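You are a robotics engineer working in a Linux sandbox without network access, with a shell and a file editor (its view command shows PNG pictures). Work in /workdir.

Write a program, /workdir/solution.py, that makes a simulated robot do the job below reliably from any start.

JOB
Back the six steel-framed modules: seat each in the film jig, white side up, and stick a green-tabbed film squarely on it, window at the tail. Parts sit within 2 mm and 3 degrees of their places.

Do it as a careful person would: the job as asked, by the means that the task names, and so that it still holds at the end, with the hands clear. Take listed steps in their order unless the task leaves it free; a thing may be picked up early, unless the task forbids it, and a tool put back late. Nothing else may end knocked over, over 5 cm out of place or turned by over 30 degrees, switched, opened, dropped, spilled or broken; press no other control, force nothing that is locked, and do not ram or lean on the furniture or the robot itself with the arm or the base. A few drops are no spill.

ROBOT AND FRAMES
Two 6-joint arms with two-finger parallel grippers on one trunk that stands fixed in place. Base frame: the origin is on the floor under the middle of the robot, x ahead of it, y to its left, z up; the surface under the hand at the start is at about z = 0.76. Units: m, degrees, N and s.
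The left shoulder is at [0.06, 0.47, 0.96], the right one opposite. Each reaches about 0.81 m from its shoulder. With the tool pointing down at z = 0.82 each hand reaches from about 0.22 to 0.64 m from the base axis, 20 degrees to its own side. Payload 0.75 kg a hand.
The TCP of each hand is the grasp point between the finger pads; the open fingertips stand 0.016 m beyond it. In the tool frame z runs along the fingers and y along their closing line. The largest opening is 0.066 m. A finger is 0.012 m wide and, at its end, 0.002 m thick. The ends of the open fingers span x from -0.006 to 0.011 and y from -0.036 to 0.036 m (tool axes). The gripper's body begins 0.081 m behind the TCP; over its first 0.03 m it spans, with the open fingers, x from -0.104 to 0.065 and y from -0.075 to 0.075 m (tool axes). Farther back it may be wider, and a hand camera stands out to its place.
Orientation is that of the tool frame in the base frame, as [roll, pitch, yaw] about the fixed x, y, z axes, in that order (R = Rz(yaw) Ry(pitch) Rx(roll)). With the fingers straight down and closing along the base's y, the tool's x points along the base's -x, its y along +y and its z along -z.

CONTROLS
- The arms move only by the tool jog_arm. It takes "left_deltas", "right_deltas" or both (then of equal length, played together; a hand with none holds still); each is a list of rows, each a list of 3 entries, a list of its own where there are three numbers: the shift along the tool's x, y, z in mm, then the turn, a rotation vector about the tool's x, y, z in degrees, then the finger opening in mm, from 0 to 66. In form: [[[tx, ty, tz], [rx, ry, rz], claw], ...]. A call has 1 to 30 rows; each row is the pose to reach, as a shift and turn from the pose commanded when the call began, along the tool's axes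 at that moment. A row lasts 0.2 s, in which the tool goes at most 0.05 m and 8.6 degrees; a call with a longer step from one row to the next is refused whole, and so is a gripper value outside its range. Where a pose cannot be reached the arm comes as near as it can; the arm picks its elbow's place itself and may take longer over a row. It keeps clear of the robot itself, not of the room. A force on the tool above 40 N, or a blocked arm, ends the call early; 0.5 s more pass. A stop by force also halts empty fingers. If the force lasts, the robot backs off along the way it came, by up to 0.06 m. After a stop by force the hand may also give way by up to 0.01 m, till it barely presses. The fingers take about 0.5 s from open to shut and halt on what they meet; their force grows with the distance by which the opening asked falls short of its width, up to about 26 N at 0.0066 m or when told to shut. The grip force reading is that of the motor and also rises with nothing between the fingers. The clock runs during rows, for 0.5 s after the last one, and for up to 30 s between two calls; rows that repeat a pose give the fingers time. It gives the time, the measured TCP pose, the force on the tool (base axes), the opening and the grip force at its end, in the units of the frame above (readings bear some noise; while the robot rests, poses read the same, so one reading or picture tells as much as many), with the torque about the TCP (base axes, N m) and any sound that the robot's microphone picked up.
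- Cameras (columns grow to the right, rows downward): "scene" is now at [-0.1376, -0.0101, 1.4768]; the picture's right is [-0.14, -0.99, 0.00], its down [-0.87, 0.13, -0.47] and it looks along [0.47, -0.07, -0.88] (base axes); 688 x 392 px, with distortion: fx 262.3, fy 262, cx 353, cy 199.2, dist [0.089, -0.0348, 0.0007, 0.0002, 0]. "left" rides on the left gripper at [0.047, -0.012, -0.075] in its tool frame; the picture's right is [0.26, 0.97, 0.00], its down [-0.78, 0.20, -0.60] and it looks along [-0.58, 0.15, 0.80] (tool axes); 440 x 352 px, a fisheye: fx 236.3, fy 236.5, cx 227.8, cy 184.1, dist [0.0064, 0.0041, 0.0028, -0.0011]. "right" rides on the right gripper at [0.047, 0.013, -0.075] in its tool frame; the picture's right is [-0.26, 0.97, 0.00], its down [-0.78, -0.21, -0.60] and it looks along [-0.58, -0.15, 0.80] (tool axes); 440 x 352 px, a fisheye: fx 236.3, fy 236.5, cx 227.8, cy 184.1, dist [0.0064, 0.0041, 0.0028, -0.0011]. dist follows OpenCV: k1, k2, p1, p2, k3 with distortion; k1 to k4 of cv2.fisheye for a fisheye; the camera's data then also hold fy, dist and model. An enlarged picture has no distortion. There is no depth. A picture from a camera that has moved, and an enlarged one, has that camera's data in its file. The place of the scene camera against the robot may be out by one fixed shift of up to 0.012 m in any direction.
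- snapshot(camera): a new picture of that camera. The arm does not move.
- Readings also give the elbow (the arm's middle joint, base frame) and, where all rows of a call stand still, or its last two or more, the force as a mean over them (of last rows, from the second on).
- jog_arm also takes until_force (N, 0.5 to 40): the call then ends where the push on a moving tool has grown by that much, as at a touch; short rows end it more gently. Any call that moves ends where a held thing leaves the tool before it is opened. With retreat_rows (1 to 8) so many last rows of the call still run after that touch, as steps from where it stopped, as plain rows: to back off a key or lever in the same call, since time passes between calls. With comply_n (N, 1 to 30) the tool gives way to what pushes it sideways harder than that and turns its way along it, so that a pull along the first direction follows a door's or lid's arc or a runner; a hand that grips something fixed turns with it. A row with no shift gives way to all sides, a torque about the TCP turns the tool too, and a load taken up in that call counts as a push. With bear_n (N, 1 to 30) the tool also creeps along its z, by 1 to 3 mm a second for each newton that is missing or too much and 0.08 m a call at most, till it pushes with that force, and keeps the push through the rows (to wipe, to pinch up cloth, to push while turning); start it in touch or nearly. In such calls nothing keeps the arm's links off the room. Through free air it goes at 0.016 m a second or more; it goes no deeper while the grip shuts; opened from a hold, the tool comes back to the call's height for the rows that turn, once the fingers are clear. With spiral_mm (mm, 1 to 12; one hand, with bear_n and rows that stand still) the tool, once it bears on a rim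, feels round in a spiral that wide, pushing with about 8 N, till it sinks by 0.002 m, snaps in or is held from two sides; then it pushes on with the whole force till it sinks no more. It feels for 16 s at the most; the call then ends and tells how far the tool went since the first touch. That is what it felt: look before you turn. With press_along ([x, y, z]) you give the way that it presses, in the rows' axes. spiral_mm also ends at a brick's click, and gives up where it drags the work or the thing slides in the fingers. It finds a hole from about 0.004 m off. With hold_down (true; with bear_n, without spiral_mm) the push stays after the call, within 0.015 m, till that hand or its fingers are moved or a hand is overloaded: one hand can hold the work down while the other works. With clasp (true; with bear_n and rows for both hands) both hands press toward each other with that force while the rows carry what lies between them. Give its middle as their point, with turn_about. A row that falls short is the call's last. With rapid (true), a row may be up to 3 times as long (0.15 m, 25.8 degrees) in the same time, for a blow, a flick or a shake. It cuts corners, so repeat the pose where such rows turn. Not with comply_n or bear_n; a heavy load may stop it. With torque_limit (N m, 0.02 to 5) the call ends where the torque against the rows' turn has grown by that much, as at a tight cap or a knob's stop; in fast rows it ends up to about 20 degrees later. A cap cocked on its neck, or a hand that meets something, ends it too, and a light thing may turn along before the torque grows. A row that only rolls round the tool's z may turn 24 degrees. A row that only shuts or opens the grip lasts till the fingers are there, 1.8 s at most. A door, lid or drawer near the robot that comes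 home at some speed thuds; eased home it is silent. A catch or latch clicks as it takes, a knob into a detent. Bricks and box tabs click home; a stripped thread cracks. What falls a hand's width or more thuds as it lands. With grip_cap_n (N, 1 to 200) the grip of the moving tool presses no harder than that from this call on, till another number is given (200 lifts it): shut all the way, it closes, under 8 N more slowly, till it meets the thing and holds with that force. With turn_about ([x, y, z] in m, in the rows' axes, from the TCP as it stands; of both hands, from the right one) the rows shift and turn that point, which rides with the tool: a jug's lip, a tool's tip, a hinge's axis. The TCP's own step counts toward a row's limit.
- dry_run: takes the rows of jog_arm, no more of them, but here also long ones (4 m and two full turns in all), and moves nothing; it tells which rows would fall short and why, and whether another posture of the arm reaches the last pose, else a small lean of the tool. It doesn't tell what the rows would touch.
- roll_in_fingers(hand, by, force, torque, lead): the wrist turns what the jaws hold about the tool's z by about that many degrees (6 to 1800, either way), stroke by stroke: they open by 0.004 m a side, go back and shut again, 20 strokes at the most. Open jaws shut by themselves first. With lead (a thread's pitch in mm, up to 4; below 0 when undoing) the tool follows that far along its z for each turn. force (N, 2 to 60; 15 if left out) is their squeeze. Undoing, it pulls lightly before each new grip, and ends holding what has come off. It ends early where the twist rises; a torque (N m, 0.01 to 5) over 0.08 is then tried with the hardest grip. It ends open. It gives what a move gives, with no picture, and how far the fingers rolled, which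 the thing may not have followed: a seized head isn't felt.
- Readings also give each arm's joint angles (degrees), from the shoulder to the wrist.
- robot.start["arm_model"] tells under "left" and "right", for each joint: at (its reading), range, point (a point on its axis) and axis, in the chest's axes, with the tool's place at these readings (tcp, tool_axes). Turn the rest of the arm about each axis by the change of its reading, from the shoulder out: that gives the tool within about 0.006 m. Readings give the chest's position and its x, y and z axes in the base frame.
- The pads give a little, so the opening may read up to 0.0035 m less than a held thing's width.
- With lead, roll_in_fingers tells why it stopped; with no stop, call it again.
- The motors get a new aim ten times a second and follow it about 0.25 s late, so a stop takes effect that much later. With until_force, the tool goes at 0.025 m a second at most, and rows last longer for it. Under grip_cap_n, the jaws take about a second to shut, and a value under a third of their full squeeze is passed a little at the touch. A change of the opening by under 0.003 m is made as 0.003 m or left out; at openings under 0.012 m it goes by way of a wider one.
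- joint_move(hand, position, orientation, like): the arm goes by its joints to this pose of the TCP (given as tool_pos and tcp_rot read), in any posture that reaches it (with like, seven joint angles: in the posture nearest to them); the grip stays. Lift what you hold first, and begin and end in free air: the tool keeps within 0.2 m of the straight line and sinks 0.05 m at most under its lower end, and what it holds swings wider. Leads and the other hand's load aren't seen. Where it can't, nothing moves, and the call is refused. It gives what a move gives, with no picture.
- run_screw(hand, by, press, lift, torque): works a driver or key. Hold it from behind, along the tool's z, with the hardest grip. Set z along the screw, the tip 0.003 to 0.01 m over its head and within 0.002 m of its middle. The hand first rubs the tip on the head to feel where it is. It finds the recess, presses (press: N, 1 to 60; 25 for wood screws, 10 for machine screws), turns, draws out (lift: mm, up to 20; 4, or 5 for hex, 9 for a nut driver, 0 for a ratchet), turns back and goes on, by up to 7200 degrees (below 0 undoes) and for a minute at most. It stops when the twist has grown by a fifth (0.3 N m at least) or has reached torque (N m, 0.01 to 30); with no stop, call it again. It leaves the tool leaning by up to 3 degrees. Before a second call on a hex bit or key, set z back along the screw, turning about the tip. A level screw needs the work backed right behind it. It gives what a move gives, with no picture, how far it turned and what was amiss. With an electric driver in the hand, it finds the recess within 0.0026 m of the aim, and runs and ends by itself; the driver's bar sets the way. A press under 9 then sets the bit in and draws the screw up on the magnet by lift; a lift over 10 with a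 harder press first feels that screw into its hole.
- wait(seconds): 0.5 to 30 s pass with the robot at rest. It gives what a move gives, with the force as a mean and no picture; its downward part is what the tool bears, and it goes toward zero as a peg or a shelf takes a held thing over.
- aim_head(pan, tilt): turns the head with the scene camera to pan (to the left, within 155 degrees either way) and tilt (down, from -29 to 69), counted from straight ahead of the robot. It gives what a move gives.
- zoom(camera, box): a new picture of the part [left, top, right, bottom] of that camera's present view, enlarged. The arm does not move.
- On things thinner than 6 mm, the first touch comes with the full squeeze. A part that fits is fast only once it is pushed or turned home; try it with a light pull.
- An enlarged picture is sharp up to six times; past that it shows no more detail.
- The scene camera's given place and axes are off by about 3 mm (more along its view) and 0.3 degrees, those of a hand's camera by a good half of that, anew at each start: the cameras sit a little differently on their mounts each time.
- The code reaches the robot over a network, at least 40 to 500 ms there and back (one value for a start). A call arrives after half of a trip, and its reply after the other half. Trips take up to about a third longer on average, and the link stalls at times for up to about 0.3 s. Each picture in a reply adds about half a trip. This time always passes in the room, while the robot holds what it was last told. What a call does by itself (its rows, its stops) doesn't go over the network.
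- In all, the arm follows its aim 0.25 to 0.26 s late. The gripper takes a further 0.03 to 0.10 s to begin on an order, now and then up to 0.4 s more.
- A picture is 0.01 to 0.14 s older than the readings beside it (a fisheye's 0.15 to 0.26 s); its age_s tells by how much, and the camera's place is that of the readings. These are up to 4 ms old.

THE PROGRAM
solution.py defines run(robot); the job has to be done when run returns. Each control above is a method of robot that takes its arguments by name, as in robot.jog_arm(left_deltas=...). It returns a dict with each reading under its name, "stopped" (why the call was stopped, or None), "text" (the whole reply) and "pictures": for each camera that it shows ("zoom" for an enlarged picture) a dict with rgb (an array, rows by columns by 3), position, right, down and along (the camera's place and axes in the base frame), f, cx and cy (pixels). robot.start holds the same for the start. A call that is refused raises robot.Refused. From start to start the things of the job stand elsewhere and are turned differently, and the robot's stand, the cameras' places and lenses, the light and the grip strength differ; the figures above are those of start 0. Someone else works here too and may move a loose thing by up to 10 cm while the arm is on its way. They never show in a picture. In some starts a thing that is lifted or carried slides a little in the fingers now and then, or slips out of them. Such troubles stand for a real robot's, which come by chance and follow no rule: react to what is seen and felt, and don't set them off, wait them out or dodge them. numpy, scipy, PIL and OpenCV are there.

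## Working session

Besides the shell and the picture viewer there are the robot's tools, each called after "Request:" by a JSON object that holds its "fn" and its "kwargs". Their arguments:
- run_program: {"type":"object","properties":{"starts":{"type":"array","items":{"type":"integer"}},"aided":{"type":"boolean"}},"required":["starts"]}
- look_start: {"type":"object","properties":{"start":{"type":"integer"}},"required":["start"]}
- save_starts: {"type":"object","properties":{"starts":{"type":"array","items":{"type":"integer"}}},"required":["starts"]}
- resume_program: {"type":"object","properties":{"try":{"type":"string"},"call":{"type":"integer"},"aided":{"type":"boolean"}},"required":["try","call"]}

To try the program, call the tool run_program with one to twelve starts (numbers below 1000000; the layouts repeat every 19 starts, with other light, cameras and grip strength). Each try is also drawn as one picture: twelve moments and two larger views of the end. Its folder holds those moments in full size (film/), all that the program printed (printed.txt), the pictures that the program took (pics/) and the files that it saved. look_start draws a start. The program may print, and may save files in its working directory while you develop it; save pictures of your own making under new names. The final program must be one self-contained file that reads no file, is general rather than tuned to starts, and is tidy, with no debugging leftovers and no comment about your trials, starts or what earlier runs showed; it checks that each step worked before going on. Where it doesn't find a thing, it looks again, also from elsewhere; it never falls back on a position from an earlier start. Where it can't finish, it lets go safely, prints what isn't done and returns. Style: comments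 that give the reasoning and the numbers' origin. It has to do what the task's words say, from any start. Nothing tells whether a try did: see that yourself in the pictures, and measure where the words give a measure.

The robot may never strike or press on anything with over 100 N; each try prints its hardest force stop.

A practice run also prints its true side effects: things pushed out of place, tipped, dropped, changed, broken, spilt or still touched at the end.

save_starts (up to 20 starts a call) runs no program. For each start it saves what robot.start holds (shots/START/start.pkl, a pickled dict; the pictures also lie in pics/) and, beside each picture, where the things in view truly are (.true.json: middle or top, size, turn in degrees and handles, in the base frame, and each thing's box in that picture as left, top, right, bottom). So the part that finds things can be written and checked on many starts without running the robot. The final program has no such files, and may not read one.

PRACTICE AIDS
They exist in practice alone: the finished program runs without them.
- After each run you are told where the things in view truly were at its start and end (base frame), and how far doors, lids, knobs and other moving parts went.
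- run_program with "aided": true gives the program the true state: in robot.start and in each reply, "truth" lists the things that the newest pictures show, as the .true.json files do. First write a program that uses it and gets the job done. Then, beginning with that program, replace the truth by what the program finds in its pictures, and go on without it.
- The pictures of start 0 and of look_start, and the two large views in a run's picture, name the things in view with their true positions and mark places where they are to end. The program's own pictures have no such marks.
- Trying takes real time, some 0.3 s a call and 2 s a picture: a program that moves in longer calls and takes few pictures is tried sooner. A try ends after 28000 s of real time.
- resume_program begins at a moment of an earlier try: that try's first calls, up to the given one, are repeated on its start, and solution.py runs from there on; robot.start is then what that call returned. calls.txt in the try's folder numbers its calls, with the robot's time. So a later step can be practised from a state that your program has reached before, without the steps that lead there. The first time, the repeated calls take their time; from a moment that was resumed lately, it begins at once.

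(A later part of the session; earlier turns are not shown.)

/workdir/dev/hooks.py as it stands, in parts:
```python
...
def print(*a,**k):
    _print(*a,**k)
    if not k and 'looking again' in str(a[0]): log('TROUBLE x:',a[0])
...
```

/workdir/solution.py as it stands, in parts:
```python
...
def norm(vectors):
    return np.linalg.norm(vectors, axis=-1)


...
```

Request:
{"fn": "run_program", "kwargs": {"starts": [199,200,201,202,203,204,205,206,207,208]}}

```text
start 199: the program ran to its end; ended at 976 s after 775 calls; force stops 0; side effects: none; picture: runs/048_start199/film.png
truly, at the start (base frame, m): steel-framed module middle [0.4, 0.326, 0.779], turned -5.0 degrees; green-tabbed film middle [0.408, -0.205, 0.784], turned -172.0 degrees; steel-framed module middle [0.397, 0.242, 0.779], turned -4.0 degrees; green-tabbed film middle [0.367, -0.306, 0.783], turned 171.0 degrees; steel-framed module middle [0.394, 0.159, 0.779], turned 0.0 degrees; green-tabbed film middle [0.365, -0.401, 0.783], turned -154.0 degrees; steel-framed module middle [0.506, 0.335, 0.779], turned 179.0 degrees; green-tabbed film middle [0.512, -0.259, 0.784], turned 0.0 degrees; steel-framed module middle [0.504, 0.252, 0.779], turned 175.0 degrees; green-tabbed film middle [0.512, -0.322, 0.784], turned 0.0 degrees; steel-framed module middle [0.501, 0.167, 0.779], turned 177.0 degrees; green-tabbed film middle [0.521, -0.421, 0.784], turned 94.0 degrees; module holder middle [0.45, 0.247, 0.768], turned -92.0 degrees; gel pick-up stick middle [0.632, 0.105, 0.822], turned 90.0 degrees; fresh backing film middle [0.611, 0.185, 0.761], turned 88.0 degrees; fresh backing film middle [0.614, 0.257, 0.761], turned 88.0 degrees
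truly, at the end (base frame, m): steel-framed module middle [0.418, 0.032, 0.784], turned 0.0 degrees; green-tabbed film middle [0.409, -0.05, 0.795], turned 0.0 degrees; steel-framed module middle [0.418, -0.144, 0.784], turned 0.0 degrees; green-tabbed film middle [0.409, 0.038, 0.795], turned 0.0 degrees; steel-framed module middle [0.524, -0.144, 0.784], turned 0.0 degrees; green-tabbed film middle [0.407, -0.138, 0.795], turned 0.0 degrees; steel-framed module middle [0.418, -0.056, 0.784], turned 1.0 degrees; green-tabbed film middle [0.513, -0.05, 0.795], turned 0.0 degrees; steel-framed module middle [0.525, 0.032, 0.784], turned 1.0 degrees; green-tabbed film middle [0.515, 0.038, 0.795], turned 1.0 degrees; steel-framed module middle [0.524, -0.056, 0.784], turned 0.0 degrees; green-tabbed film middle [0.514, -0.138, 0.795], turned 0.0 degrees; spent liner middle [0.5, 0.541, 0.761], its own corners [[0.576, 0.424, 0.762], [0.592, 0.645, 0.763], [0.424, 0.657, 0.76], [0.408, 0.436, 0.765]], 100% lying open; spent liner middle [0.509, 0.529, 0.761], its own corners [[0.508, 0.389, 0.763], [0.644, 0.565, 0.762], [0.511, 0.667, 0.77], [0.375, 0.492, 0.76]], 100% lying open; spent liner middle [0.525, 0.515, 0.76], its own corners [[0.564, 0.381, 0.76], [0.643, 0.588, 0.761], [0.486, 0.649, 0.761], [0.407, 0.441, 0.76]], 100% lying open; module holder middle [0.45, 0.247, 0.768], turned -92.0 degrees
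truly, parts that move: tweezer leaf turns from 5 (shut) to 0 (open) degrees: 5 at the start, 5 to 5 on the way, 5 at the end
All six modules are seated and backed.

start 200: the program ran to its end; ended at 884 s after 766 calls; force stops 0; side effects: none; picture: runs/048_start200/film.png
truly, at the start (base frame, m): steel-framed module middle [0.402, 0.363, 0.779], turned -1.0 degrees; green-tabbed film middle [0.376, -0.182, 0.783], turned -84.0 degrees; steel-framed module middle [0.405, 0.279, 0.779], turned 0.0 degrees; green-tabbed film middle [0.424, -0.272, 0.784], turned 0.0 degrees; steel-framed module middle [0.409, 0.196, 0.779], turned 5.0 degrees; green-tabbed film middle [0.366, -0.356, 0.783], turned 171.0 degrees; steel-framed module middle [0.508, 0.379, 0.779], turned -177.0 degrees; green-tabbed film middle [0.506, -0.17, 0.784], turned 161.0 degrees; steel-framed module middle [0.511, 0.296, 0.779], turned 179.0 degrees; green-tabbed film middle [0.54, -0.255, 0.784], turned -3.0 degrees; steel-framed module middle [0.514, 0.212, 0.779], turned -178.0 degrees; green-tabbed film middle [0.477, -0.389, 0.78], turned -46.0 degrees; module holder middle [0.458, 0.287, 0.768], turned -88.0 degrees; gel pick-up stick middle [0.632, 0.155, 0.822], turned 90.0 degrees; fresh backing film middle [0.611, 0.235, 0.761], turned 88.0 degrees; fresh backing film middle [0.614, 0.307, 0.761], turned 88.0 degrees
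truly, at the end (base frame, m): steel-framed module middle [0.418, 0.082, 0.784], turned 0.0 degrees; green-tabbed film middle [0.409, 0.0, 0.795], turned 0.0 degrees; steel-framed module middle [0.418, -0.006, 0.784], turned 0.0 degrees; green-tabbed film middle [0.513, 0.088, 0.795], turned 0.0 degrees; steel-framed module middle [0.524, -0.006, 0.784], turned 1.0 degrees; green-tabbed film middle [0.407, 0.088, 0.795], turned 0.0 degrees; steel-framed module middle [0.525, -0.094, 0.784], turned 1.0 degrees; green-tabbed film middle [0.408, -0.088, 0.795], turned 0.0 degrees; steel-framed module middle [0.418, -0.094, 0.784], turned 0.0 degrees; green-tabbed film middle [0.514, 0.0, 0.795], turned 1.0 degrees; steel-framed module middle [0.524, 0.082, 0.784], turned 0.0 degrees; green-tabbed film middle [0.515, -0.088, 0.795], turned 1.0 degrees; module holder middle [0.458, 0.287, 0.768], turned -88.0 degrees; spent liner middle [0.5, 0.591, 0.761], its own corners [[0.576, 0.474, 0.762], [0.592, 0.695, 0.763], [0.424, 0.707, 0.76], [0.408, 0.486, 0.765]], 100% lying open; spent liner middle [0.509, 0.579, 0.761], its own corners [[0.508, 0.439, 0.763], [0.644, 0.615, 0.762], [0.511, 0.717, 0.77], [0.375, 0.542, 0.76]], 100% lying open; spent liner middle [0.525, 0.565, 0.76], its own corners [[0.564, 0.431, 0.76], [0.643, 0.638, 0.761], [0.486, 0.699, 0.761], [0.407, 0.491, 0.76]], 100% lying open
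truly, parts that move: tweezer leaf turns from 5 (shut) to 0 (open) degrees: 5 at the start, 5 to 5 on the way, 5 at the end
All six modules are seated and backed.

start 201: the program ran to its end; ended at 816 s after 673 calls; force stops 0; side effects: none; picture: runs/048_start201/film.png
truly, at the start (base frame, m): steel-framed module middle [0.415, 0.469, 0.779], turned -3.0 degrees; green-tabbed film middle [0.424, -0.109, 0.784], turned 0.0 degrees; steel-framed module middle [0.415, 0.386, 0.779], turned -2.0 degrees; green-tabbed film middle [0.424, -0.172, 0.784], turned 0.0 degrees; steel-framed module middle [0.415, 0.302, 0.779], turned 2.0 degrees; green-tabbed film middle [0.394, -0.285, 0.784], turned 107.0 degrees; steel-framed module middle [0.521, 0.482, 0.779], turned -179.0 degrees; green-tabbed film middle [0.512, -0.109, 0.784], turned 0.0 degrees; steel-framed module middle [0.521, 0.399, 0.779], turned 177.0 degrees; green-tabbed film middle [0.512, -0.172, 0.784], turned 0.0 degrees; steel-framed module middle [0.521, 0.314, 0.779], turned 179.0 degrees; green-tabbed film middle [0.526, -0.253, 0.784], turned -28.0 degrees; module holder middle [0.468, 0.392, 0.768], turned -90.0 degrees; gel pick-up stick middle [0.632, 0.255, 0.822], turned 90.0 degrees; fresh backing film middle [0.611, 0.335, 0.761], turned 88.0 degrees; fresh backing film middle [0.614, 0.407, 0.761], turned 88.0 degrees
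truly, at the end (base frame, m): steel-framed module middle [0.418, 0.182, 0.784], turned 0.0 degrees; green-tabbed film middle [0.514, 0.188, 0.795], turned 0.0 degrees; steel-framed module middle [0.524, 0.094, 0.784], turned 0.0 degrees; green-tabbed film middle [0.408, 0.187, 0.795], turned 0.0 degrees; steel-framed module middle [0.524, 0.006, 0.784], turned 0.0 degrees; green-tabbed film middle [0.408, 0.1, 0.795], turned 0.0 degrees; steel-framed module middle [0.418, 0.006, 0.784], turned 0.0 degrees; green-tabbed film middle [0.513, 0.012, 0.795], turned 0.0 degrees; steel-framed module middle [0.524, 0.182, 0.784], turned 0.0 degrees; green-tabbed film middle [0.514, 0.1, 0.795], turned 0.0 degrees; steel-framed module middle [0.418, 0.094, 0.784], turned 0.0 degrees; green-tabbed film middle [0.407, 0.012, 0.795], turned 0.0 degrees; module holder middle [0.468, 0.392, 0.768], turned -90.0 degrees; fresh backing film middle [0.614, 0.407, 0.761], turned 88.0 degrees; spent liner middle [0.509, 0.679, 0.761], its own corners [[0.508, 0.539, 0.763], [0.644, 0.715, 0.762], [0.511, 0.817, 0.77], [0.375, 0.642, 0.76]], 100% lying open; fresh backing film middle [0.617, 0.479, 0.761], turned 88.0 degrees
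truly, parts that move: tweezer leaf turns from 5 (shut) to 0 (open) degrees: 5 at the start, 5 to 5 on the way, 5 at the end
All six modules are seated and backed.

start 202: the program ran to its end; ended at 1395 s after 1063 calls; force stops 0; side effects: none; picture: runs/048_start202/film.png
truly, at the start (base frame, m): steel-framed module middle [0.49, 0.387, 0.779], turned -4.0 degrees; green-tabbed film middle [0.481, -0.173, 0.783], turned 116.0 degrees; steel-framed module middle [0.489, 0.303, 0.779], turned -3.0 degrees; green-tabbed film middle [0.524, -0.272, 0.784], turned 0.0 degrees; steel-framed module middle [0.489, 0.22, 0.779], turned 2.0 degrees; green-tabbed film middle [0.476, -0.368, 0.784], turned 103.0 degrees; steel-framed module middle [0.596, 0.399, 0.779], turned -180.0 degrees; green-tabbed film middle [0.612, -0.209, 0.784], turned 0.0 degrees; steel-framed module middle [0.596, 0.315, 0.779], turned 176.0 degrees; green-tabbed film middle [0.612, -0.272, 0.784], turned 0.0 degrees; steel-framed module middle [0.595, 0.231, 0.779], turned 179.0 degrees; green-tabbed film middle [0.604, -0.404, 0.777], turned 165.0 degrees; module holder middle [0.543, 0.309, 0.768], turned -90.0 degrees; gel pick-up stick middle [0.732, 0.155, 0.822], turned 90.0 degrees; fresh backing film middle [0.711, 0.235, 0.761], turned 88.0 degrees; picker stand middle [0.732, 0.155, 0.777], turned 90.0 degrees
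truly, at the end (base frame, m): steel-framed module middle [0.518, 0.082, 0.784], turned 0.0 degrees; green-tabbed film middle [0.613, 0.088, 0.795], turned 0.0 degrees; steel-framed module middle [0.624, -0.006, 0.784], turned 0.0 degrees; green-tabbed film middle [0.508, 0.088, 0.795], turned 0.0 degrees; steel-framed module middle [0.624, 0.082, 0.784], turned 0.0 degrees; green-tabbed film middle [0.508, 0.0, 0.795], turned 0.0 degrees; steel-framed module middle [0.518, -0.094, 0.784], turned 0.0 degrees; green-tabbed film middle [0.614, -0.088, 0.795], turned 1.0 degrees; steel-framed module middle [0.518, -0.006, 0.784], turned 0.0 degrees; green-tabbed film middle [0.614, 0.0, 0.795], turned 0.0 degrees; steel-framed module middle [0.625, -0.094, 0.784], turned 1.0 degrees; green-tabbed film middle [0.508, -0.088, 0.795], turned -1.0 degrees; module holder middle [0.543, 0.309, 0.768], turned -90.0 degrees; spent liner middle [0.6, 0.591, 0.761], its own corners [[0.676, 0.474, 0.762], [0.692, 0.696, 0.763], [0.524, 0.708, 0.76], [0.508, 0.486, 0.765]], 100% lying open; spent liner middle [0.609, 0.579, 0.761], its own corners [[0.608, 0.44, 0.763], [0.744, 0.615, 0.762], [0.61, 0.717, 0.77], [0.475, 0.542, 0.76]], 100% lying open; spent liner middle [0.625, 0.565, 0.76], its own corners [[0.663, 0.432, 0.76], [0.743, 0.639, 0.761], [0.586, 0.699, 0.761], [0.507, 0.492, 0.76]], 100% lying open
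truly, parts that move: tweezer leaf turns from 5 (shut) to 0 (open) degrees: 5 at the start, 5 to 5 on the way, 5 at the end
All six modules are seated and backed.

start 203: the program ran to its end; ended at 1046 s after 708 calls; force stops 0; side effects: none; picture: runs/048_start203/film.png
truly, at the start (base frame, m): steel-framed module middle [0.414, 0.481, 0.779], turned -4.0 degrees; green-tabbed film middle [0.368, -0.072, 0.783], turned 2.0 degrees; steel-framed module middle [0.412, 0.397, 0.779], turned -3.0 degrees; green-tabbed film middle [0.424, -0.172, 0.784], turned 0.0 degrees; steel-framed module middle [0.412, 0.314, 0.779], turned 2.0 degrees; green-tabbed film middle [0.391, -0.258, 0.784], turned 26.0 degrees; steel-framed module middle [0.52, 0.492, 0.779], turned 180.0 degrees; green-tabbed film middle [0.51, -0.099, 0.784], turned 173.0 degrees; steel-framed module middle [0.519, 0.408, 0.779], turned 176.0 degrees; green-tabbed film middle [0.512, -0.172, 0.784], turned 0.0 degrees; steel-framed module middle [0.518, 0.324, 0.779], turned 179.0 degrees; green-tabbed film middle [0.538, -0.27, 0.784], turned -101.0 degrees; module holder middle [0.466, 0.402, 0.768], turned -91.0 degrees; gel pick-up stick middle [0.632, 0.255, 0.822], turned 90.0 degrees; tweezer leaf middle [0.632, 0.122, 0.767], turned to 5.0 degrees (shut 5.0, open 0.0); plastic tweezers middle [0.632, 0.128, 0.762], turned 90.0 degrees
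truly, at the end (base frame, m): steel-framed module middle [0.418, 0.182, 0.784], turned 0.0 degrees; green-tabbed film middle [0.408, 0.188, 0.795], turned 0.0 degrees; steel-framed module middle [0.418, 0.094, 0.784], turned 0.0 degrees; green-tabbed film middle [0.408, 0.012, 0.795], turned 0.0 degrees; steel-framed module middle [0.524, 0.006, 0.784], turned 0.0 degrees; green-tabbed film middle [0.514, 0.1, 0.795], turned 0.0 degrees; steel-framed module middle [0.418, 0.006, 0.784], turned 0.0 degrees; green-tabbed film middle [0.513, 0.188, 0.795], turned -1.0 degrees; steel-framed module middle [0.524, 0.182, 0.784], turned 0.0 degrees; green-tabbed film middle [0.514, 0.012, 0.795], turned 0.0 degrees; steel-framed module middle [0.525, 0.094, 0.784], turned 0.0 degrees; green-tabbed film middle [0.407, 0.1, 0.795], turned 0.0 degrees; module holder middle [0.466, 0.402, 0.768], turned -91.0 degrees; spent liner middle [0.509, 0.679, 0.761], its own corners [[0.508, 0.539, 0.763], [0.644, 0.715, 0.762], [0.511, 0.817, 0.77], [0.375, 0.642, 0.76]], 100% lying open; spent liner middle [0.525, 0.665, 0.76], its own corners [[0.564, 0.531, 0.76], [0.643, 0.738, 0.761], [0.486, 0.799, 0.761], [0.407, 0.591, 0.76]], 100% lying open; spent liner middle [0.5, 0.691, 0.761], its own corners [[0.576, 0.574, 0.762], [0.592, 0.795, 0.763], [0.424, 0.807, 0.76], [0.408, 0.586, 0.765]], 100% lying open
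truly, parts that move: tweezer leaf turns from 5 (shut) to 0 (open) degrees: 5 at the start, 5 to 5 on the way, 5 at the end
stopped in row 9 (left hand): the held thing left the tool; the commanded pose is now the measured one; looking again
All six modules are seated and backed.

start 204: the program ran to its end; ended at 871 s after 767 calls; force stops 0; side effects: none; picture: runs/048_start204/film.png
truly, at the start (base frame, m): steel-framed module middle [0.293, 0.357, 0.779], turned -3.0 degrees; green-tabbed film middle [0.28, -0.184, 0.784], turned 120.0 degrees; steel-framed module middle [0.293, 0.274, 0.779], turned -2.0 degrees; green-tabbed film middle [0.324, -0.272, 0.784], turned 0.0 degrees; steel-framed module middle [0.293, 0.19, 0.779], turned 2.0 degrees; green-tabbed film middle [0.282, -0.371, 0.784], turned 75.0 degrees; steel-framed module middle [0.399, 0.37, 0.779], turned -179.0 degrees; green-tabbed film middle [0.412, -0.209, 0.784], turned 0.0 degrees; steel-framed module middle [0.399, 0.287, 0.779], turned 177.0 degrees; green-tabbed film middle [0.412, -0.272, 0.784], turned 0.0 degrees; steel-framed module middle [0.399, 0.202, 0.779], turned 179.0 degrees; green-tabbed film middle [0.467, -0.384, 0.783], turned -29.0 degrees; module holder middle [0.346, 0.28, 0.768], turned -90.0 degrees; gel pick-up stick middle [0.532, 0.155, 0.822], turned 90.0 degrees; tweezer leaf middle [0.532, 0.022, 0.767], turned to 5.0 degrees (shut 5.0, open 0.0); plastic tweezers middle [0.532, 0.028, 0.762], turned 90.0 degrees
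truly, at the end (base frame, m): steel-framed module middle [0.318, 0.082, 0.784], turned 0.0 degrees; green-tabbed film middle [0.308, -0.001, 0.795], turned 0.0 degrees; steel-framed module middle [0.318, -0.006, 0.784], turned 0.0 degrees; green-tabbed film middle [0.308, -0.088, 0.795], turned 0.0 degrees; steel-framed module middle [0.425, -0.094, 0.784], turned 0.0 degrees; green-tabbed film middle [0.308, 0.088, 0.795], turned 0.0 degrees; steel-framed module middle [0.318, -0.094, 0.784], turned 0.0 degrees; green-tabbed film middle [0.414, 0.0, 0.795], turned 0.0 degrees; steel-framed module middle [0.424, -0.006, 0.784], turned 0.0 degrees; green-tabbed film middle [0.414, 0.088, 0.795], turned 0.0 degrees; steel-framed module middle [0.424, 0.082, 0.784], turned 0.0 degrees; green-tabbed film middle [0.414, -0.089, 0.795], turned 0.0 degrees; spent liner middle [0.409, 0.579, 0.761], its own corners [[0.408, 0.44, 0.763], [0.544, 0.615, 0.762], [0.41, 0.717, 0.77], [0.275, 0.542, 0.76]], 100% lying open; module holder middle [0.346, 0.28, 0.768], turned -90.0 degrees; spent liner middle [0.425, 0.565, 0.76], its own corners [[0.463, 0.431, 0.76], [0.543, 0.639, 0.761], [0.386, 0.699, 0.761], [0.307, 0.492, 0.76]], 100% lying open; spent liner middle [0.4, 0.591, 0.761], its own corners [[0.476, 0.474, 0.762], [0.492, 0.695, 0.763], [0.324, 0.708, 0.76], [0.308, 0.486, 0.765]], 100% lying open
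truly, parts that move: tweezer leaf turns from 5 (shut) to 0 (open) degrees: 5 at the start, 5 to 5 on the way, 5 at the end
the module in nest 3 does not seem to be seated; looking again
All six modules are seated and backed.

start 205: the program ran to its end; ended at 986 s after 738 calls; force stops 0; side effects: none; picture: runs/048_start205/film.png
truly, at the start (base frame, m): steel-framed module middle [0.401, 0.366, 0.779], turned -3.0 degrees; green-tabbed film middle [0.424, -0.209, 0.784], turned 0.0 degrees; steel-framed module middle [0.403, 0.283, 0.779], turned -1.0 degrees; green-tabbed film middle [0.424, -0.272, 0.784], turned 0.0 degrees; steel-framed module middle [0.404, 0.199, 0.779], turned 3.0 degrees; green-tabbed film middle [0.361, -0.417, 0.769], turned -70.0 degrees; steel-framed module middle [0.508, 0.38, 0.779], turned -179.0 degrees; green-tabbed film middle [0.512, -0.209, 0.784], turned 0.0 degrees; steel-framed module middle [0.509, 0.297, 0.779], turned 177.0 degrees; green-tabbed film middle [0.512, -0.272, 0.784], turned 0.0 degrees; steel-framed module middle [0.51, 0.213, 0.779], turned -180.0 degrees; green-tabbed film middle [0.565, -0.377, 0.783], turned 44.0 degrees; module holder middle [0.456, 0.29, 0.768], turned -89.0 degrees; gel pick-up stick middle [0.632, 0.155, 0.822], turned 90.0 degrees; fresh backing film middle [0.611, 0.235, 0.761], turned 88.0 degrees; picker stand middle [0.632, 0.155, 0.777], turned 90.0 degrees
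truly, at the end (base frame, m): steel-framed module middle [0.418, 0.082, 0.784], turned 0.0 degrees; green-tabbed film middle [0.407, 0.001, 0.795], turned 0.0 degrees; steel-framed module middle [0.418, -0.006, 0.784], turned 0.0 degrees; green-tabbed film middle [0.408, 0.089, 0.795], turned 0.0 degrees; steel-framed module middle [0.524, -0.006, 0.784], turned 0.0 degrees; green-tabbed film middle [0.407, -0.088, 0.795], turned 0.0 degrees; steel-framed module middle [0.525, -0.094, 0.784], turned 1.0 degrees; green-tabbed film middle [0.515, 0.088, 0.795], turned 1.0 degrees; steel-framed module middle [0.418, -0.094, 0.784], turned 0.0 degrees; green-tabbed film middle [0.513, 0.0, 0.795], turned 0.0 degrees; steel-framed module middle [0.524, 0.082, 0.784], turned 1.0 degrees; green-tabbed film middle [0.514, -0.088, 0.795], turned 1.0 degrees; module holder middle [0.456, 0.29, 0.768], turned -89.0 degrees; spent liner middle [0.5, 0.591, 0.761], its own corners [[0.576, 0.474, 0.762], [0.592, 0.695, 0.763], [0.424, 0.707, 0.76], [0.408, 0.486, 0.765]], 100% lying open; spent liner middle [0.509, 0.579, 0.761], its own corners [[0.508, 0.439, 0.763], [0.644, 0.615, 0.762], [0.511, 0.717, 0.77], [0.375, 0.542, 0.76]], 100% lying open; spent liner middle [0.525, 0.565, 0.76], its own corners [[0.564, 0.431, 0.76], [0.643, 0.638, 0.761], [0.486, 0.699, 0.761], [0.407, 0.491, 0.76]], 100% lying open
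truly, parts that move: tweezer leaf turns from 5 (shut) to 0 (open) degrees: 5 at the start, 5 to 5 on the way, 5 at the end
All six modules are seated and backed.

start 206: the program ran to its end; ended at 937 s after 830 calls; force stops 0; side effects: none; picture: runs/048_start206/film.png
truly, at the start (base frame, m): steel-framed module middle [0.408, 0.265, 0.779], turned -5.0 degrees; green-tabbed film middle [0.371, -0.269, 0.783], turned 57.0 degrees; steel-framed module middle [0.406, 0.181, 0.779], turned -4.0 degrees; green-tabbed film middle [0.424, -0.372, 0.784], turned 0.0 degrees; steel-framed module middle [0.404, 0.098, 0.779], turned 1.0 degrees; green-tabbed film middle [0.378, -0.457, 0.783], turned 149.0 degrees; steel-framed module middle [0.515, 0.275, 0.779], turned 179.0 degrees; green-tabbed film middle [0.539, -0.274, 0.784], turned -94.0 degrees; steel-framed module middle [0.513, 0.191, 0.779], turned 175.0 degrees; green-tabbed film middle [0.512, -0.372, 0.784], turned 0.0 degrees; steel-framed module middle [0.51, 0.107, 0.779], turned 178.0 degrees; green-tabbed film middle [0.529, -0.479, 0.784], turned 11.0 degrees; module holder middle [0.46, 0.186, 0.768], turned -92.0 degrees; gel pick-up stick middle [0.632, 0.055, 0.822], turned 90.0 degrees; fresh backing film middle [0.611, 0.135, 0.761], turned 88.0 degrees; picker stand middle [0.632, 0.055, 0.777], turned 90.0 degrees
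truly, at the end (base frame, m): steel-framed module middle [0.418, -0.194, 0.784], turned 0.0 degrees; green-tabbed film middle [0.408, -0.1, 0.795], turned 0.0 degrees; steel-framed module middle [0.418, -0.106, 0.784], turned 0.0 degrees; green-tabbed film middle [0.514, -0.012, 0.795], turned 1.0 degrees; steel-framed module middle [0.524, -0.018, 0.784], turned 0.0 degrees; green-tabbed film middle [0.408, -0.187, 0.795], turned 0.0 degrees; steel-framed module middle [0.524, -0.194, 0.784], turned 0.0 degrees; green-tabbed film middle [0.514, -0.1, 0.795], turned 0.0 degrees; steel-framed module middle [0.524, -0.106, 0.784], turned 0.0 degrees; green-tabbed film middle [0.514, -0.188, 0.795], turned 0.0 degrees; steel-framed module middle [0.418, -0.018, 0.784], turned 0.0 degrees; green-tabbed film middle [0.408, -0.013, 0.795], turned 0.0 degrees; spent liner middle [0.5, 0.491, 0.761], its own corners [[0.576, 0.374, 0.762], [0.592, 0.595, 0.763], [0.424, 0.607, 0.76], [0.408, 0.386, 0.765]], 100% lying open; spent liner middle [0.509, 0.479, 0.761], its own corners [[0.508, 0.339, 0.763], [0.644, 0.515, 0.762], [0.511, 0.617, 0.77], [0.375, 0.442, 0.76]], 100% lying open; spent liner middle [0.525, 0.465, 0.76], its own corners [[0.564, 0.331, 0.76], [0.643, 0.538, 0.761], [0.486, 0.599, 0.761], [0.407, 0.391, 0.76]], 100% lying open; module holder middle [0.46, 0.186, 0.768], turned -92.0 degrees
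truly, parts that move: tweezer leaf turns from 5 (shut) to 0 (open) degrees: 5 at the start, 5 to 5 on the way, 5 at the end
All six modules are seated and backed.

start 207: the program ran to its end; ended at 768 s after 673 calls; force stops 0; side effects: none; picture: runs/048_start207/film.png
truly, at the start (base frame, m): steel-framed module middle [0.356, 0.368, 0.779], turned -1.0 degrees; green-tabbed film middle [0.325, -0.179, 0.784], turned -107.0 degrees; steel-framed module middle [0.359, 0.285, 0.779], turned 0.0 degrees; green-tabbed film middle [0.374, -0.272, 0.784], turned 0.0 degrees; steel-framed module middle [0.363, 0.202, 0.779], turned 5.0 degrees; green-tabbed film middle [0.33, -0.378, 0.783], turned -42.0 degrees; steel-framed module middle [0.461, 0.385, 0.779], turned -177.0 degrees; green-tabbed film middle [0.432, -0.19, 0.784], turned -168.0 degrees; steel-framed module middle [0.465, 0.302, 0.779], turned 179.0 degrees; green-tabbed film middle [0.462, -0.272, 0.784], turned 0.0 degrees; steel-framed module middle [0.468, 0.218, 0.779], turned -178.0 degrees; green-tabbed film middle [0.487, -0.359, 0.784], turned -65.0 degrees; module holder middle [0.412, 0.293, 0.768], turned -88.0 degrees; gel pick-up stick middle [0.582, 0.155, 0.822], turned 90.0 degrees; tweezer leaf middle [0.582, 0.022, 0.767], turned to 5.0 degrees (shut 5.0, open 0.0); plastic tweezers middle [0.582, 0.028, 0.762], turned 90.0 degrees
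truly, at the end (base frame, m): steel-framed module middle [0.368, 0.082, 0.784], turned 0.0 degrees; green-tabbed film middle [0.357, 0.0, 0.795], turned 0.0 degrees; steel-framed module middle [0.368, -0.006, 0.784], turned 0.0 degrees; green-tabbed film middle [0.463, 0.088, 0.795], turned 0.0 degrees; steel-framed module middle [0.368, -0.094, 0.784], turned 0.0 degrees; green-tabbed film middle [0.358, -0.087, 0.795], turned 0.0 degrees; steel-framed module middle [0.474, -0.006, 0.784], turned 0.0 degrees; green-tabbed film middle [0.358, 0.089, 0.795], turned 0.0 degrees; steel-framed module middle [0.474, -0.094, 0.784], turned 0.0 degrees; green-tabbed film middle [0.463, 0.0, 0.795], turned 0.0 degrees; steel-framed module middle [0.474, 0.082, 0.784], turned 0.0 degrees; green-tabbed film middle [0.463, -0.088, 0.795], turned 0.0 degrees; module holder middle [0.412, 0.293, 0.768], turned -88.0 degrees; spent liner middle [0.459, 0.579, 0.761], its own corners [[0.458, 0.439, 0.763], [0.594, 0.615, 0.762], [0.461, 0.717, 0.77], [0.325, 0.542, 0.76]], 100% lying open; spent liner middle [0.45, 0.591, 0.761], its own corners [[0.526, 0.474, 0.762], [0.542, 0.695, 0.763], [0.374, 0.707, 0.76], [0.358, 0.486, 0.765]], 100% lying open; spent liner middle [0.475, 0.565, 0.76], its own corners [[0.514, 0.431, 0.76], [0.593, 0.638, 0.761], [0.436, 0.699, 0.761], [0.357, 0.491, 0.76]], 100% lying open
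truly, parts that move: tweezer leaf turns from 5 (shut) to 0 (open) degrees: 5 at the start, 5 to 5 on the way, 5 at the end
All six modules are seated and backed.

start 208: the program ran to its end; ended at 801 s after 663 calls; force stops 0; side effects: none; picture: runs/048_start208/film.png
truly, at the start (base frame, m): steel-framed module middle [0.352, 0.42, 0.779], turned -1.0 degrees; green-tabbed film middle [0.351, -0.108, 0.783], turned 102.0 degrees; steel-framed module middle [0.355, 0.336, 0.779], turned 0.0 degrees; green-tabbed film middle [0.374, -0.222, 0.784], turned 0.0 degrees; steel-framed module middle [0.358, 0.253, 0.779], turned 4.0 degrees; green-tabbed film middle [0.339, -0.33, 0.784], turned 4.0 degrees; steel-framed module middle [0.458, 0.436, 0.779], turned -178.0 degrees; green-tabbed film middle [0.462, -0.159, 0.784], turned 0.0 degrees; steel-framed module middle [0.461, 0.353, 0.779], turned 179.0 degrees; green-tabbed film middle [0.462, -0.222, 0.784], turned 0.0 degrees; steel-framed module middle [0.464, 0.268, 0.779], turned -179.0 degrees; green-tabbed film middle [0.487, -0.317, 0.784], turned 92.0 degrees; module holder middle [0.408, 0.344, 0.768], turned -88.0 degrees; gel pick-up stick middle [0.582, 0.205, 0.822], turned 90.0 degrees; fresh backing film middle [0.561, 0.285, 0.761], turned 88.0 degrees; picker stand middle [0.582, 0.205, 0.777], turned 90.0 degrees
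truly, at the end (base frame, m): steel-framed module middle [0.368, 0.132, 0.784], turned 0.0 degrees; green-tabbed film middle [0.358, 0.139, 0.795], turned 0.0 degrees; steel-framed module middle [0.369, 0.044, 0.784], turned 1.0 degrees; green-tabbed film middle [0.358, 0.05, 0.795], turned 1.0 degrees; steel-framed module middle [0.475, -0.044, 0.784], turned 1.0 degrees; green-tabbed film middle [0.357, -0.038, 0.795], turned 0.0 degrees; steel-framed module middle [0.368, -0.044, 0.784], turned 0.0 degrees; green-tabbed film middle [0.464, 0.138, 0.795], turned 0.0 degrees; steel-framed module middle [0.474, 0.044, 0.784], turned 0.0 degrees; green-tabbed film middle [0.464, 0.05, 0.795], turned 0.0 degrees; steel-framed module middle [0.474, 0.132, 0.784], turned 0.0 degrees; green-tabbed film middle [0.464, -0.038, 0.795], turned 0.0 degrees; module holder middle [0.408, 0.344, 0.768], turned -88.0 degrees; spent liner middle [0.459, 0.629, 0.761], its own corners [[0.458, 0.489, 0.763], [0.594, 0.665, 0.762], [0.461, 0.767, 0.77], [0.325, 0.592, 0.76]], 100% lying open; spent liner middle [0.475, 0.615, 0.76], its own corners [[0.514, 0.481, 0.76], [0.593, 0.688, 0.761], [0.436, 0.749, 0.761], [0.357, 0.541, 0.76]], 100% lying open; spent liner middle [0.45, 0.641, 0.761], its own corners [[0.526, 0.524, 0.762], [0.542, 0.745, 0.763], [0.374, 0.757, 0.76], [0.358, 0.536, 0.765]], 100% lying open
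truly, parts that move: tweezer leaf turns from 5 (shut) to 0 (open) degrees: 5 at the start, 5 to 5 on the way, 5 at the end
All six modules are seated and backed.
```

```bash
cd /workdir && ls runs/048_start203 && cat runs/048_start203/printed.txt && cat > /tmp/chk.py <<'EOF'
import numpy as np
SH={0:(0,0),1:(0,-.05),2:(.15,0),3:(-.05,.1),4:(.05,.05),10:(.05,.05),15:(.05,.05),5:(.05,0),6:(.05,0),9:(.05,0),7:(.1,.15),8:(0,.1),18:(0,.1),11:(.05,.15),13:(.05,.15),12:(.15,.05),14:(-.05,.05),16:(.05,-.05),17:(0,.05)}
D={199:([(.418,.032),(.418,-.144),(.524,-.144),(.418,-.056),(.525,.032),(.524,-.056)],[(.409,-.05),(.409,.038),(.407,-.138),(.513,-.05),(.515,.038),(.514,-.138)]),
200:([(.418,.082),(.418,-.006),(.524,-.006),(.525,-.094),(.418,-.094),(.524,.082)],[(.409,0),(.513,.088),(.407,.088),(.408,-.088),(.514,0),(.515,-.088)]),
201:([(.418,.182),(.524,.094),(.524,.006),(.418,.006),(.524,.182),(.418,.094)],[(.514,.188),(.408,.187),(.408,.1),(.513,.012),(.514,.1),(.407,.012)]),
202:([(.518,.082),(.624,-.006),(.624,.082),(.518,-.094),(.518,-.006),(.625,-.094)],[(.613,.088),(.508,.088),(.508,0),(.614,-.088),(.614,0),(.508,-.088)]),
203:([(.418,.182),(.418,.094),(.524,.006),(.418,.006),(.524,.182),(.525,.094)],[(.408,.188),(.408,.012),(.514,.1),(.513,.188),(.514,.012),(.407,.1)]),
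204:([(.318,.082),(.318,-.006),(.425,-.094),(.318,-.094),(.424,-.006),(.424,.082)],[(.308,-.001),(.308,-.088),(.308,.088),(.414,0),(.414,.088),(.414,-.089)]),
205:([(.418,.082),(.418,-.006),(.524,-.006),(.525,-.094),(.418,-.094),(.524,.082)],[(.407,.001),(.408,.089),(.407,-.088),(.515,.088),(.513,0),(.514,-.088)]),
206:([(.418,-.194),(.418,-.106),(.524,-.018),(.524,-.194),(.524,-.106),(.418,-.018)],[(.408,-.1),(.514,-.012),(.408,-.187),(.514,-.1),(.514,-.188),(.408,-.013)]),
207:([(.368,.082),(.368,-.006),(.368,-.094),(.474,-.006),(.474,-.094),(.474,.082)],[(.357,0),(.463,.088),(.358,-.087),(.358,.089),(.463,0),(.463,-.088)]),
208:([(.368,.132),(.369,.044),(.475,-.044),(.368,-.044),(.474,.044),(.474,.132)],[(.358,.139),(.358,.05),(.357,-.038),(.464,.138),(.464,.05),(.464,-.038)])}
for s,(m,f) in D.items():
    j=np.array([.411,-.05])+SH[s%19]
    seats=np.array([j+(a,b) for a in(-.053,.053) for b in(-.088,0,.088)])
    em=[np.linalg.norm(seats+(.010,-.006)-p,axis=1) for p in m]; ef=[np.linalg.norm(seats-p,axis=1) for p in f]
    print(s,'module %.1f film %.1f mm'%(1e3*max(e.min() for e in em),1e3*max(e.min() for e in ef)),len({e.argmin() for e in em}),len({e.argmin() for e in ef}))
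EOF
python3 /tmp/chk.py; grep -n -i -E "open\(|truth|start[0-9]|trial|debug|imwrite|pickle|os\.|TODO" solution.py | head -20; md5sum solution.py; sed -n 1,45p solution.py
```

```text
calls.txt
film
film.png
pics
printed.txt
solution.py
stopped in row 9 (left hand): the held thing left the tool; the commanded pose is now the measured one; looking again
All six modules are seated and backed.
199 module 1.0 film 1.0 mm 6 6
200 module 1.0 film 1.0 mm 6 6
201 module 0.0 film 1.0 mm 6 6
202 module 1.0 film 1.0 mm 6 6
203 module 1.0 film 1.0 mm 6 6
204 module 1.0 film 1.0 mm 6 6
205 module 1.0 film 1.4 mm 6 6
206 module 0.0 film 1.0 mm 6 6
207 module 0.0 film 1.0 mm 6 6
208 module 1.0 film 1.0 mm 6 6
63aeb3131acde168c6eed3f1807feee9  solution.py
"""Backs six steel-framed modules: seats each in the film jig and sticks a film squarely on it.

The head's camera finds the jig, the modules and the films by fitting their outlines to enlarged
pictures. A planner then chooses one hop at a time: which hand takes which part where. The arms'
readings are farther off than the 2 mm and 3 degrees that the job allows, so each hand measures
the part and the jig again from close by, before it grips and before it lets go. A module is
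checked in its nest before a film goes on it; a film is checked, pressed on and checked again.
When a step fails, the hand puts down what it holds and the work goes on from a fresh look.

Lengths are in metres and angles in radians, unless a name or a heading says otherwise.
"""
import heapq
import itertools

import cv2
import numpy as np
from scipy.spatial.transform import Rotation

MM = 0.001
DEG = np.pi / 180


class Trouble(Exception):
    """A step did not work. The job goes on from a fresh look at the bench."""


# ---------------------------------------------------------------- poses
# A pose is a 4 x 4 matrix; a twist is a small shift and turn in a pose's own axes.

def pose(position=(0, 0, 0), turn=(0, 0, 0)):
    """One pose, or one for each row of positions or rotation vectors."""
    position, turn = np.array(position, float), np.array(turn, float)
    result = np.zeros(np.broadcast(position, turn).shape[:-1] + (4, 4))
    result[..., :3, :3] = Rotation.from_rotvec(turn).as_matrix()
    result[..., :3, 3], result[..., 3, 3] = position, 1
    return result


def level(position, yaw):
    """A pose with its z straight up."""
    return pose(position, (0, 0, yaw))


def from_axes(position, axes):
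    """The pose with these (rounded) x, y and z axes."""
```

View /workdir/runs/048_start203/film.png

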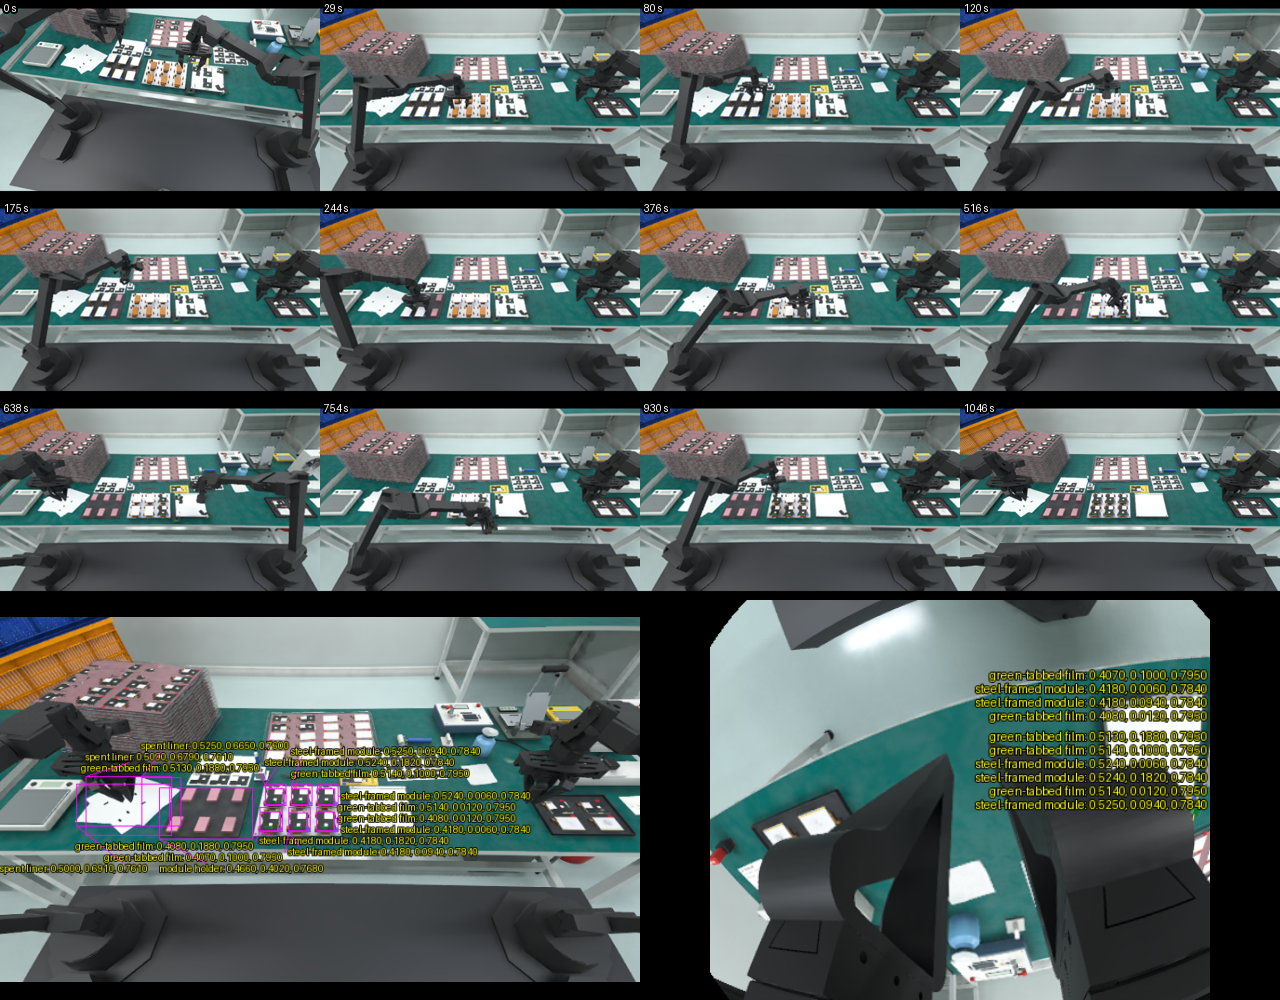

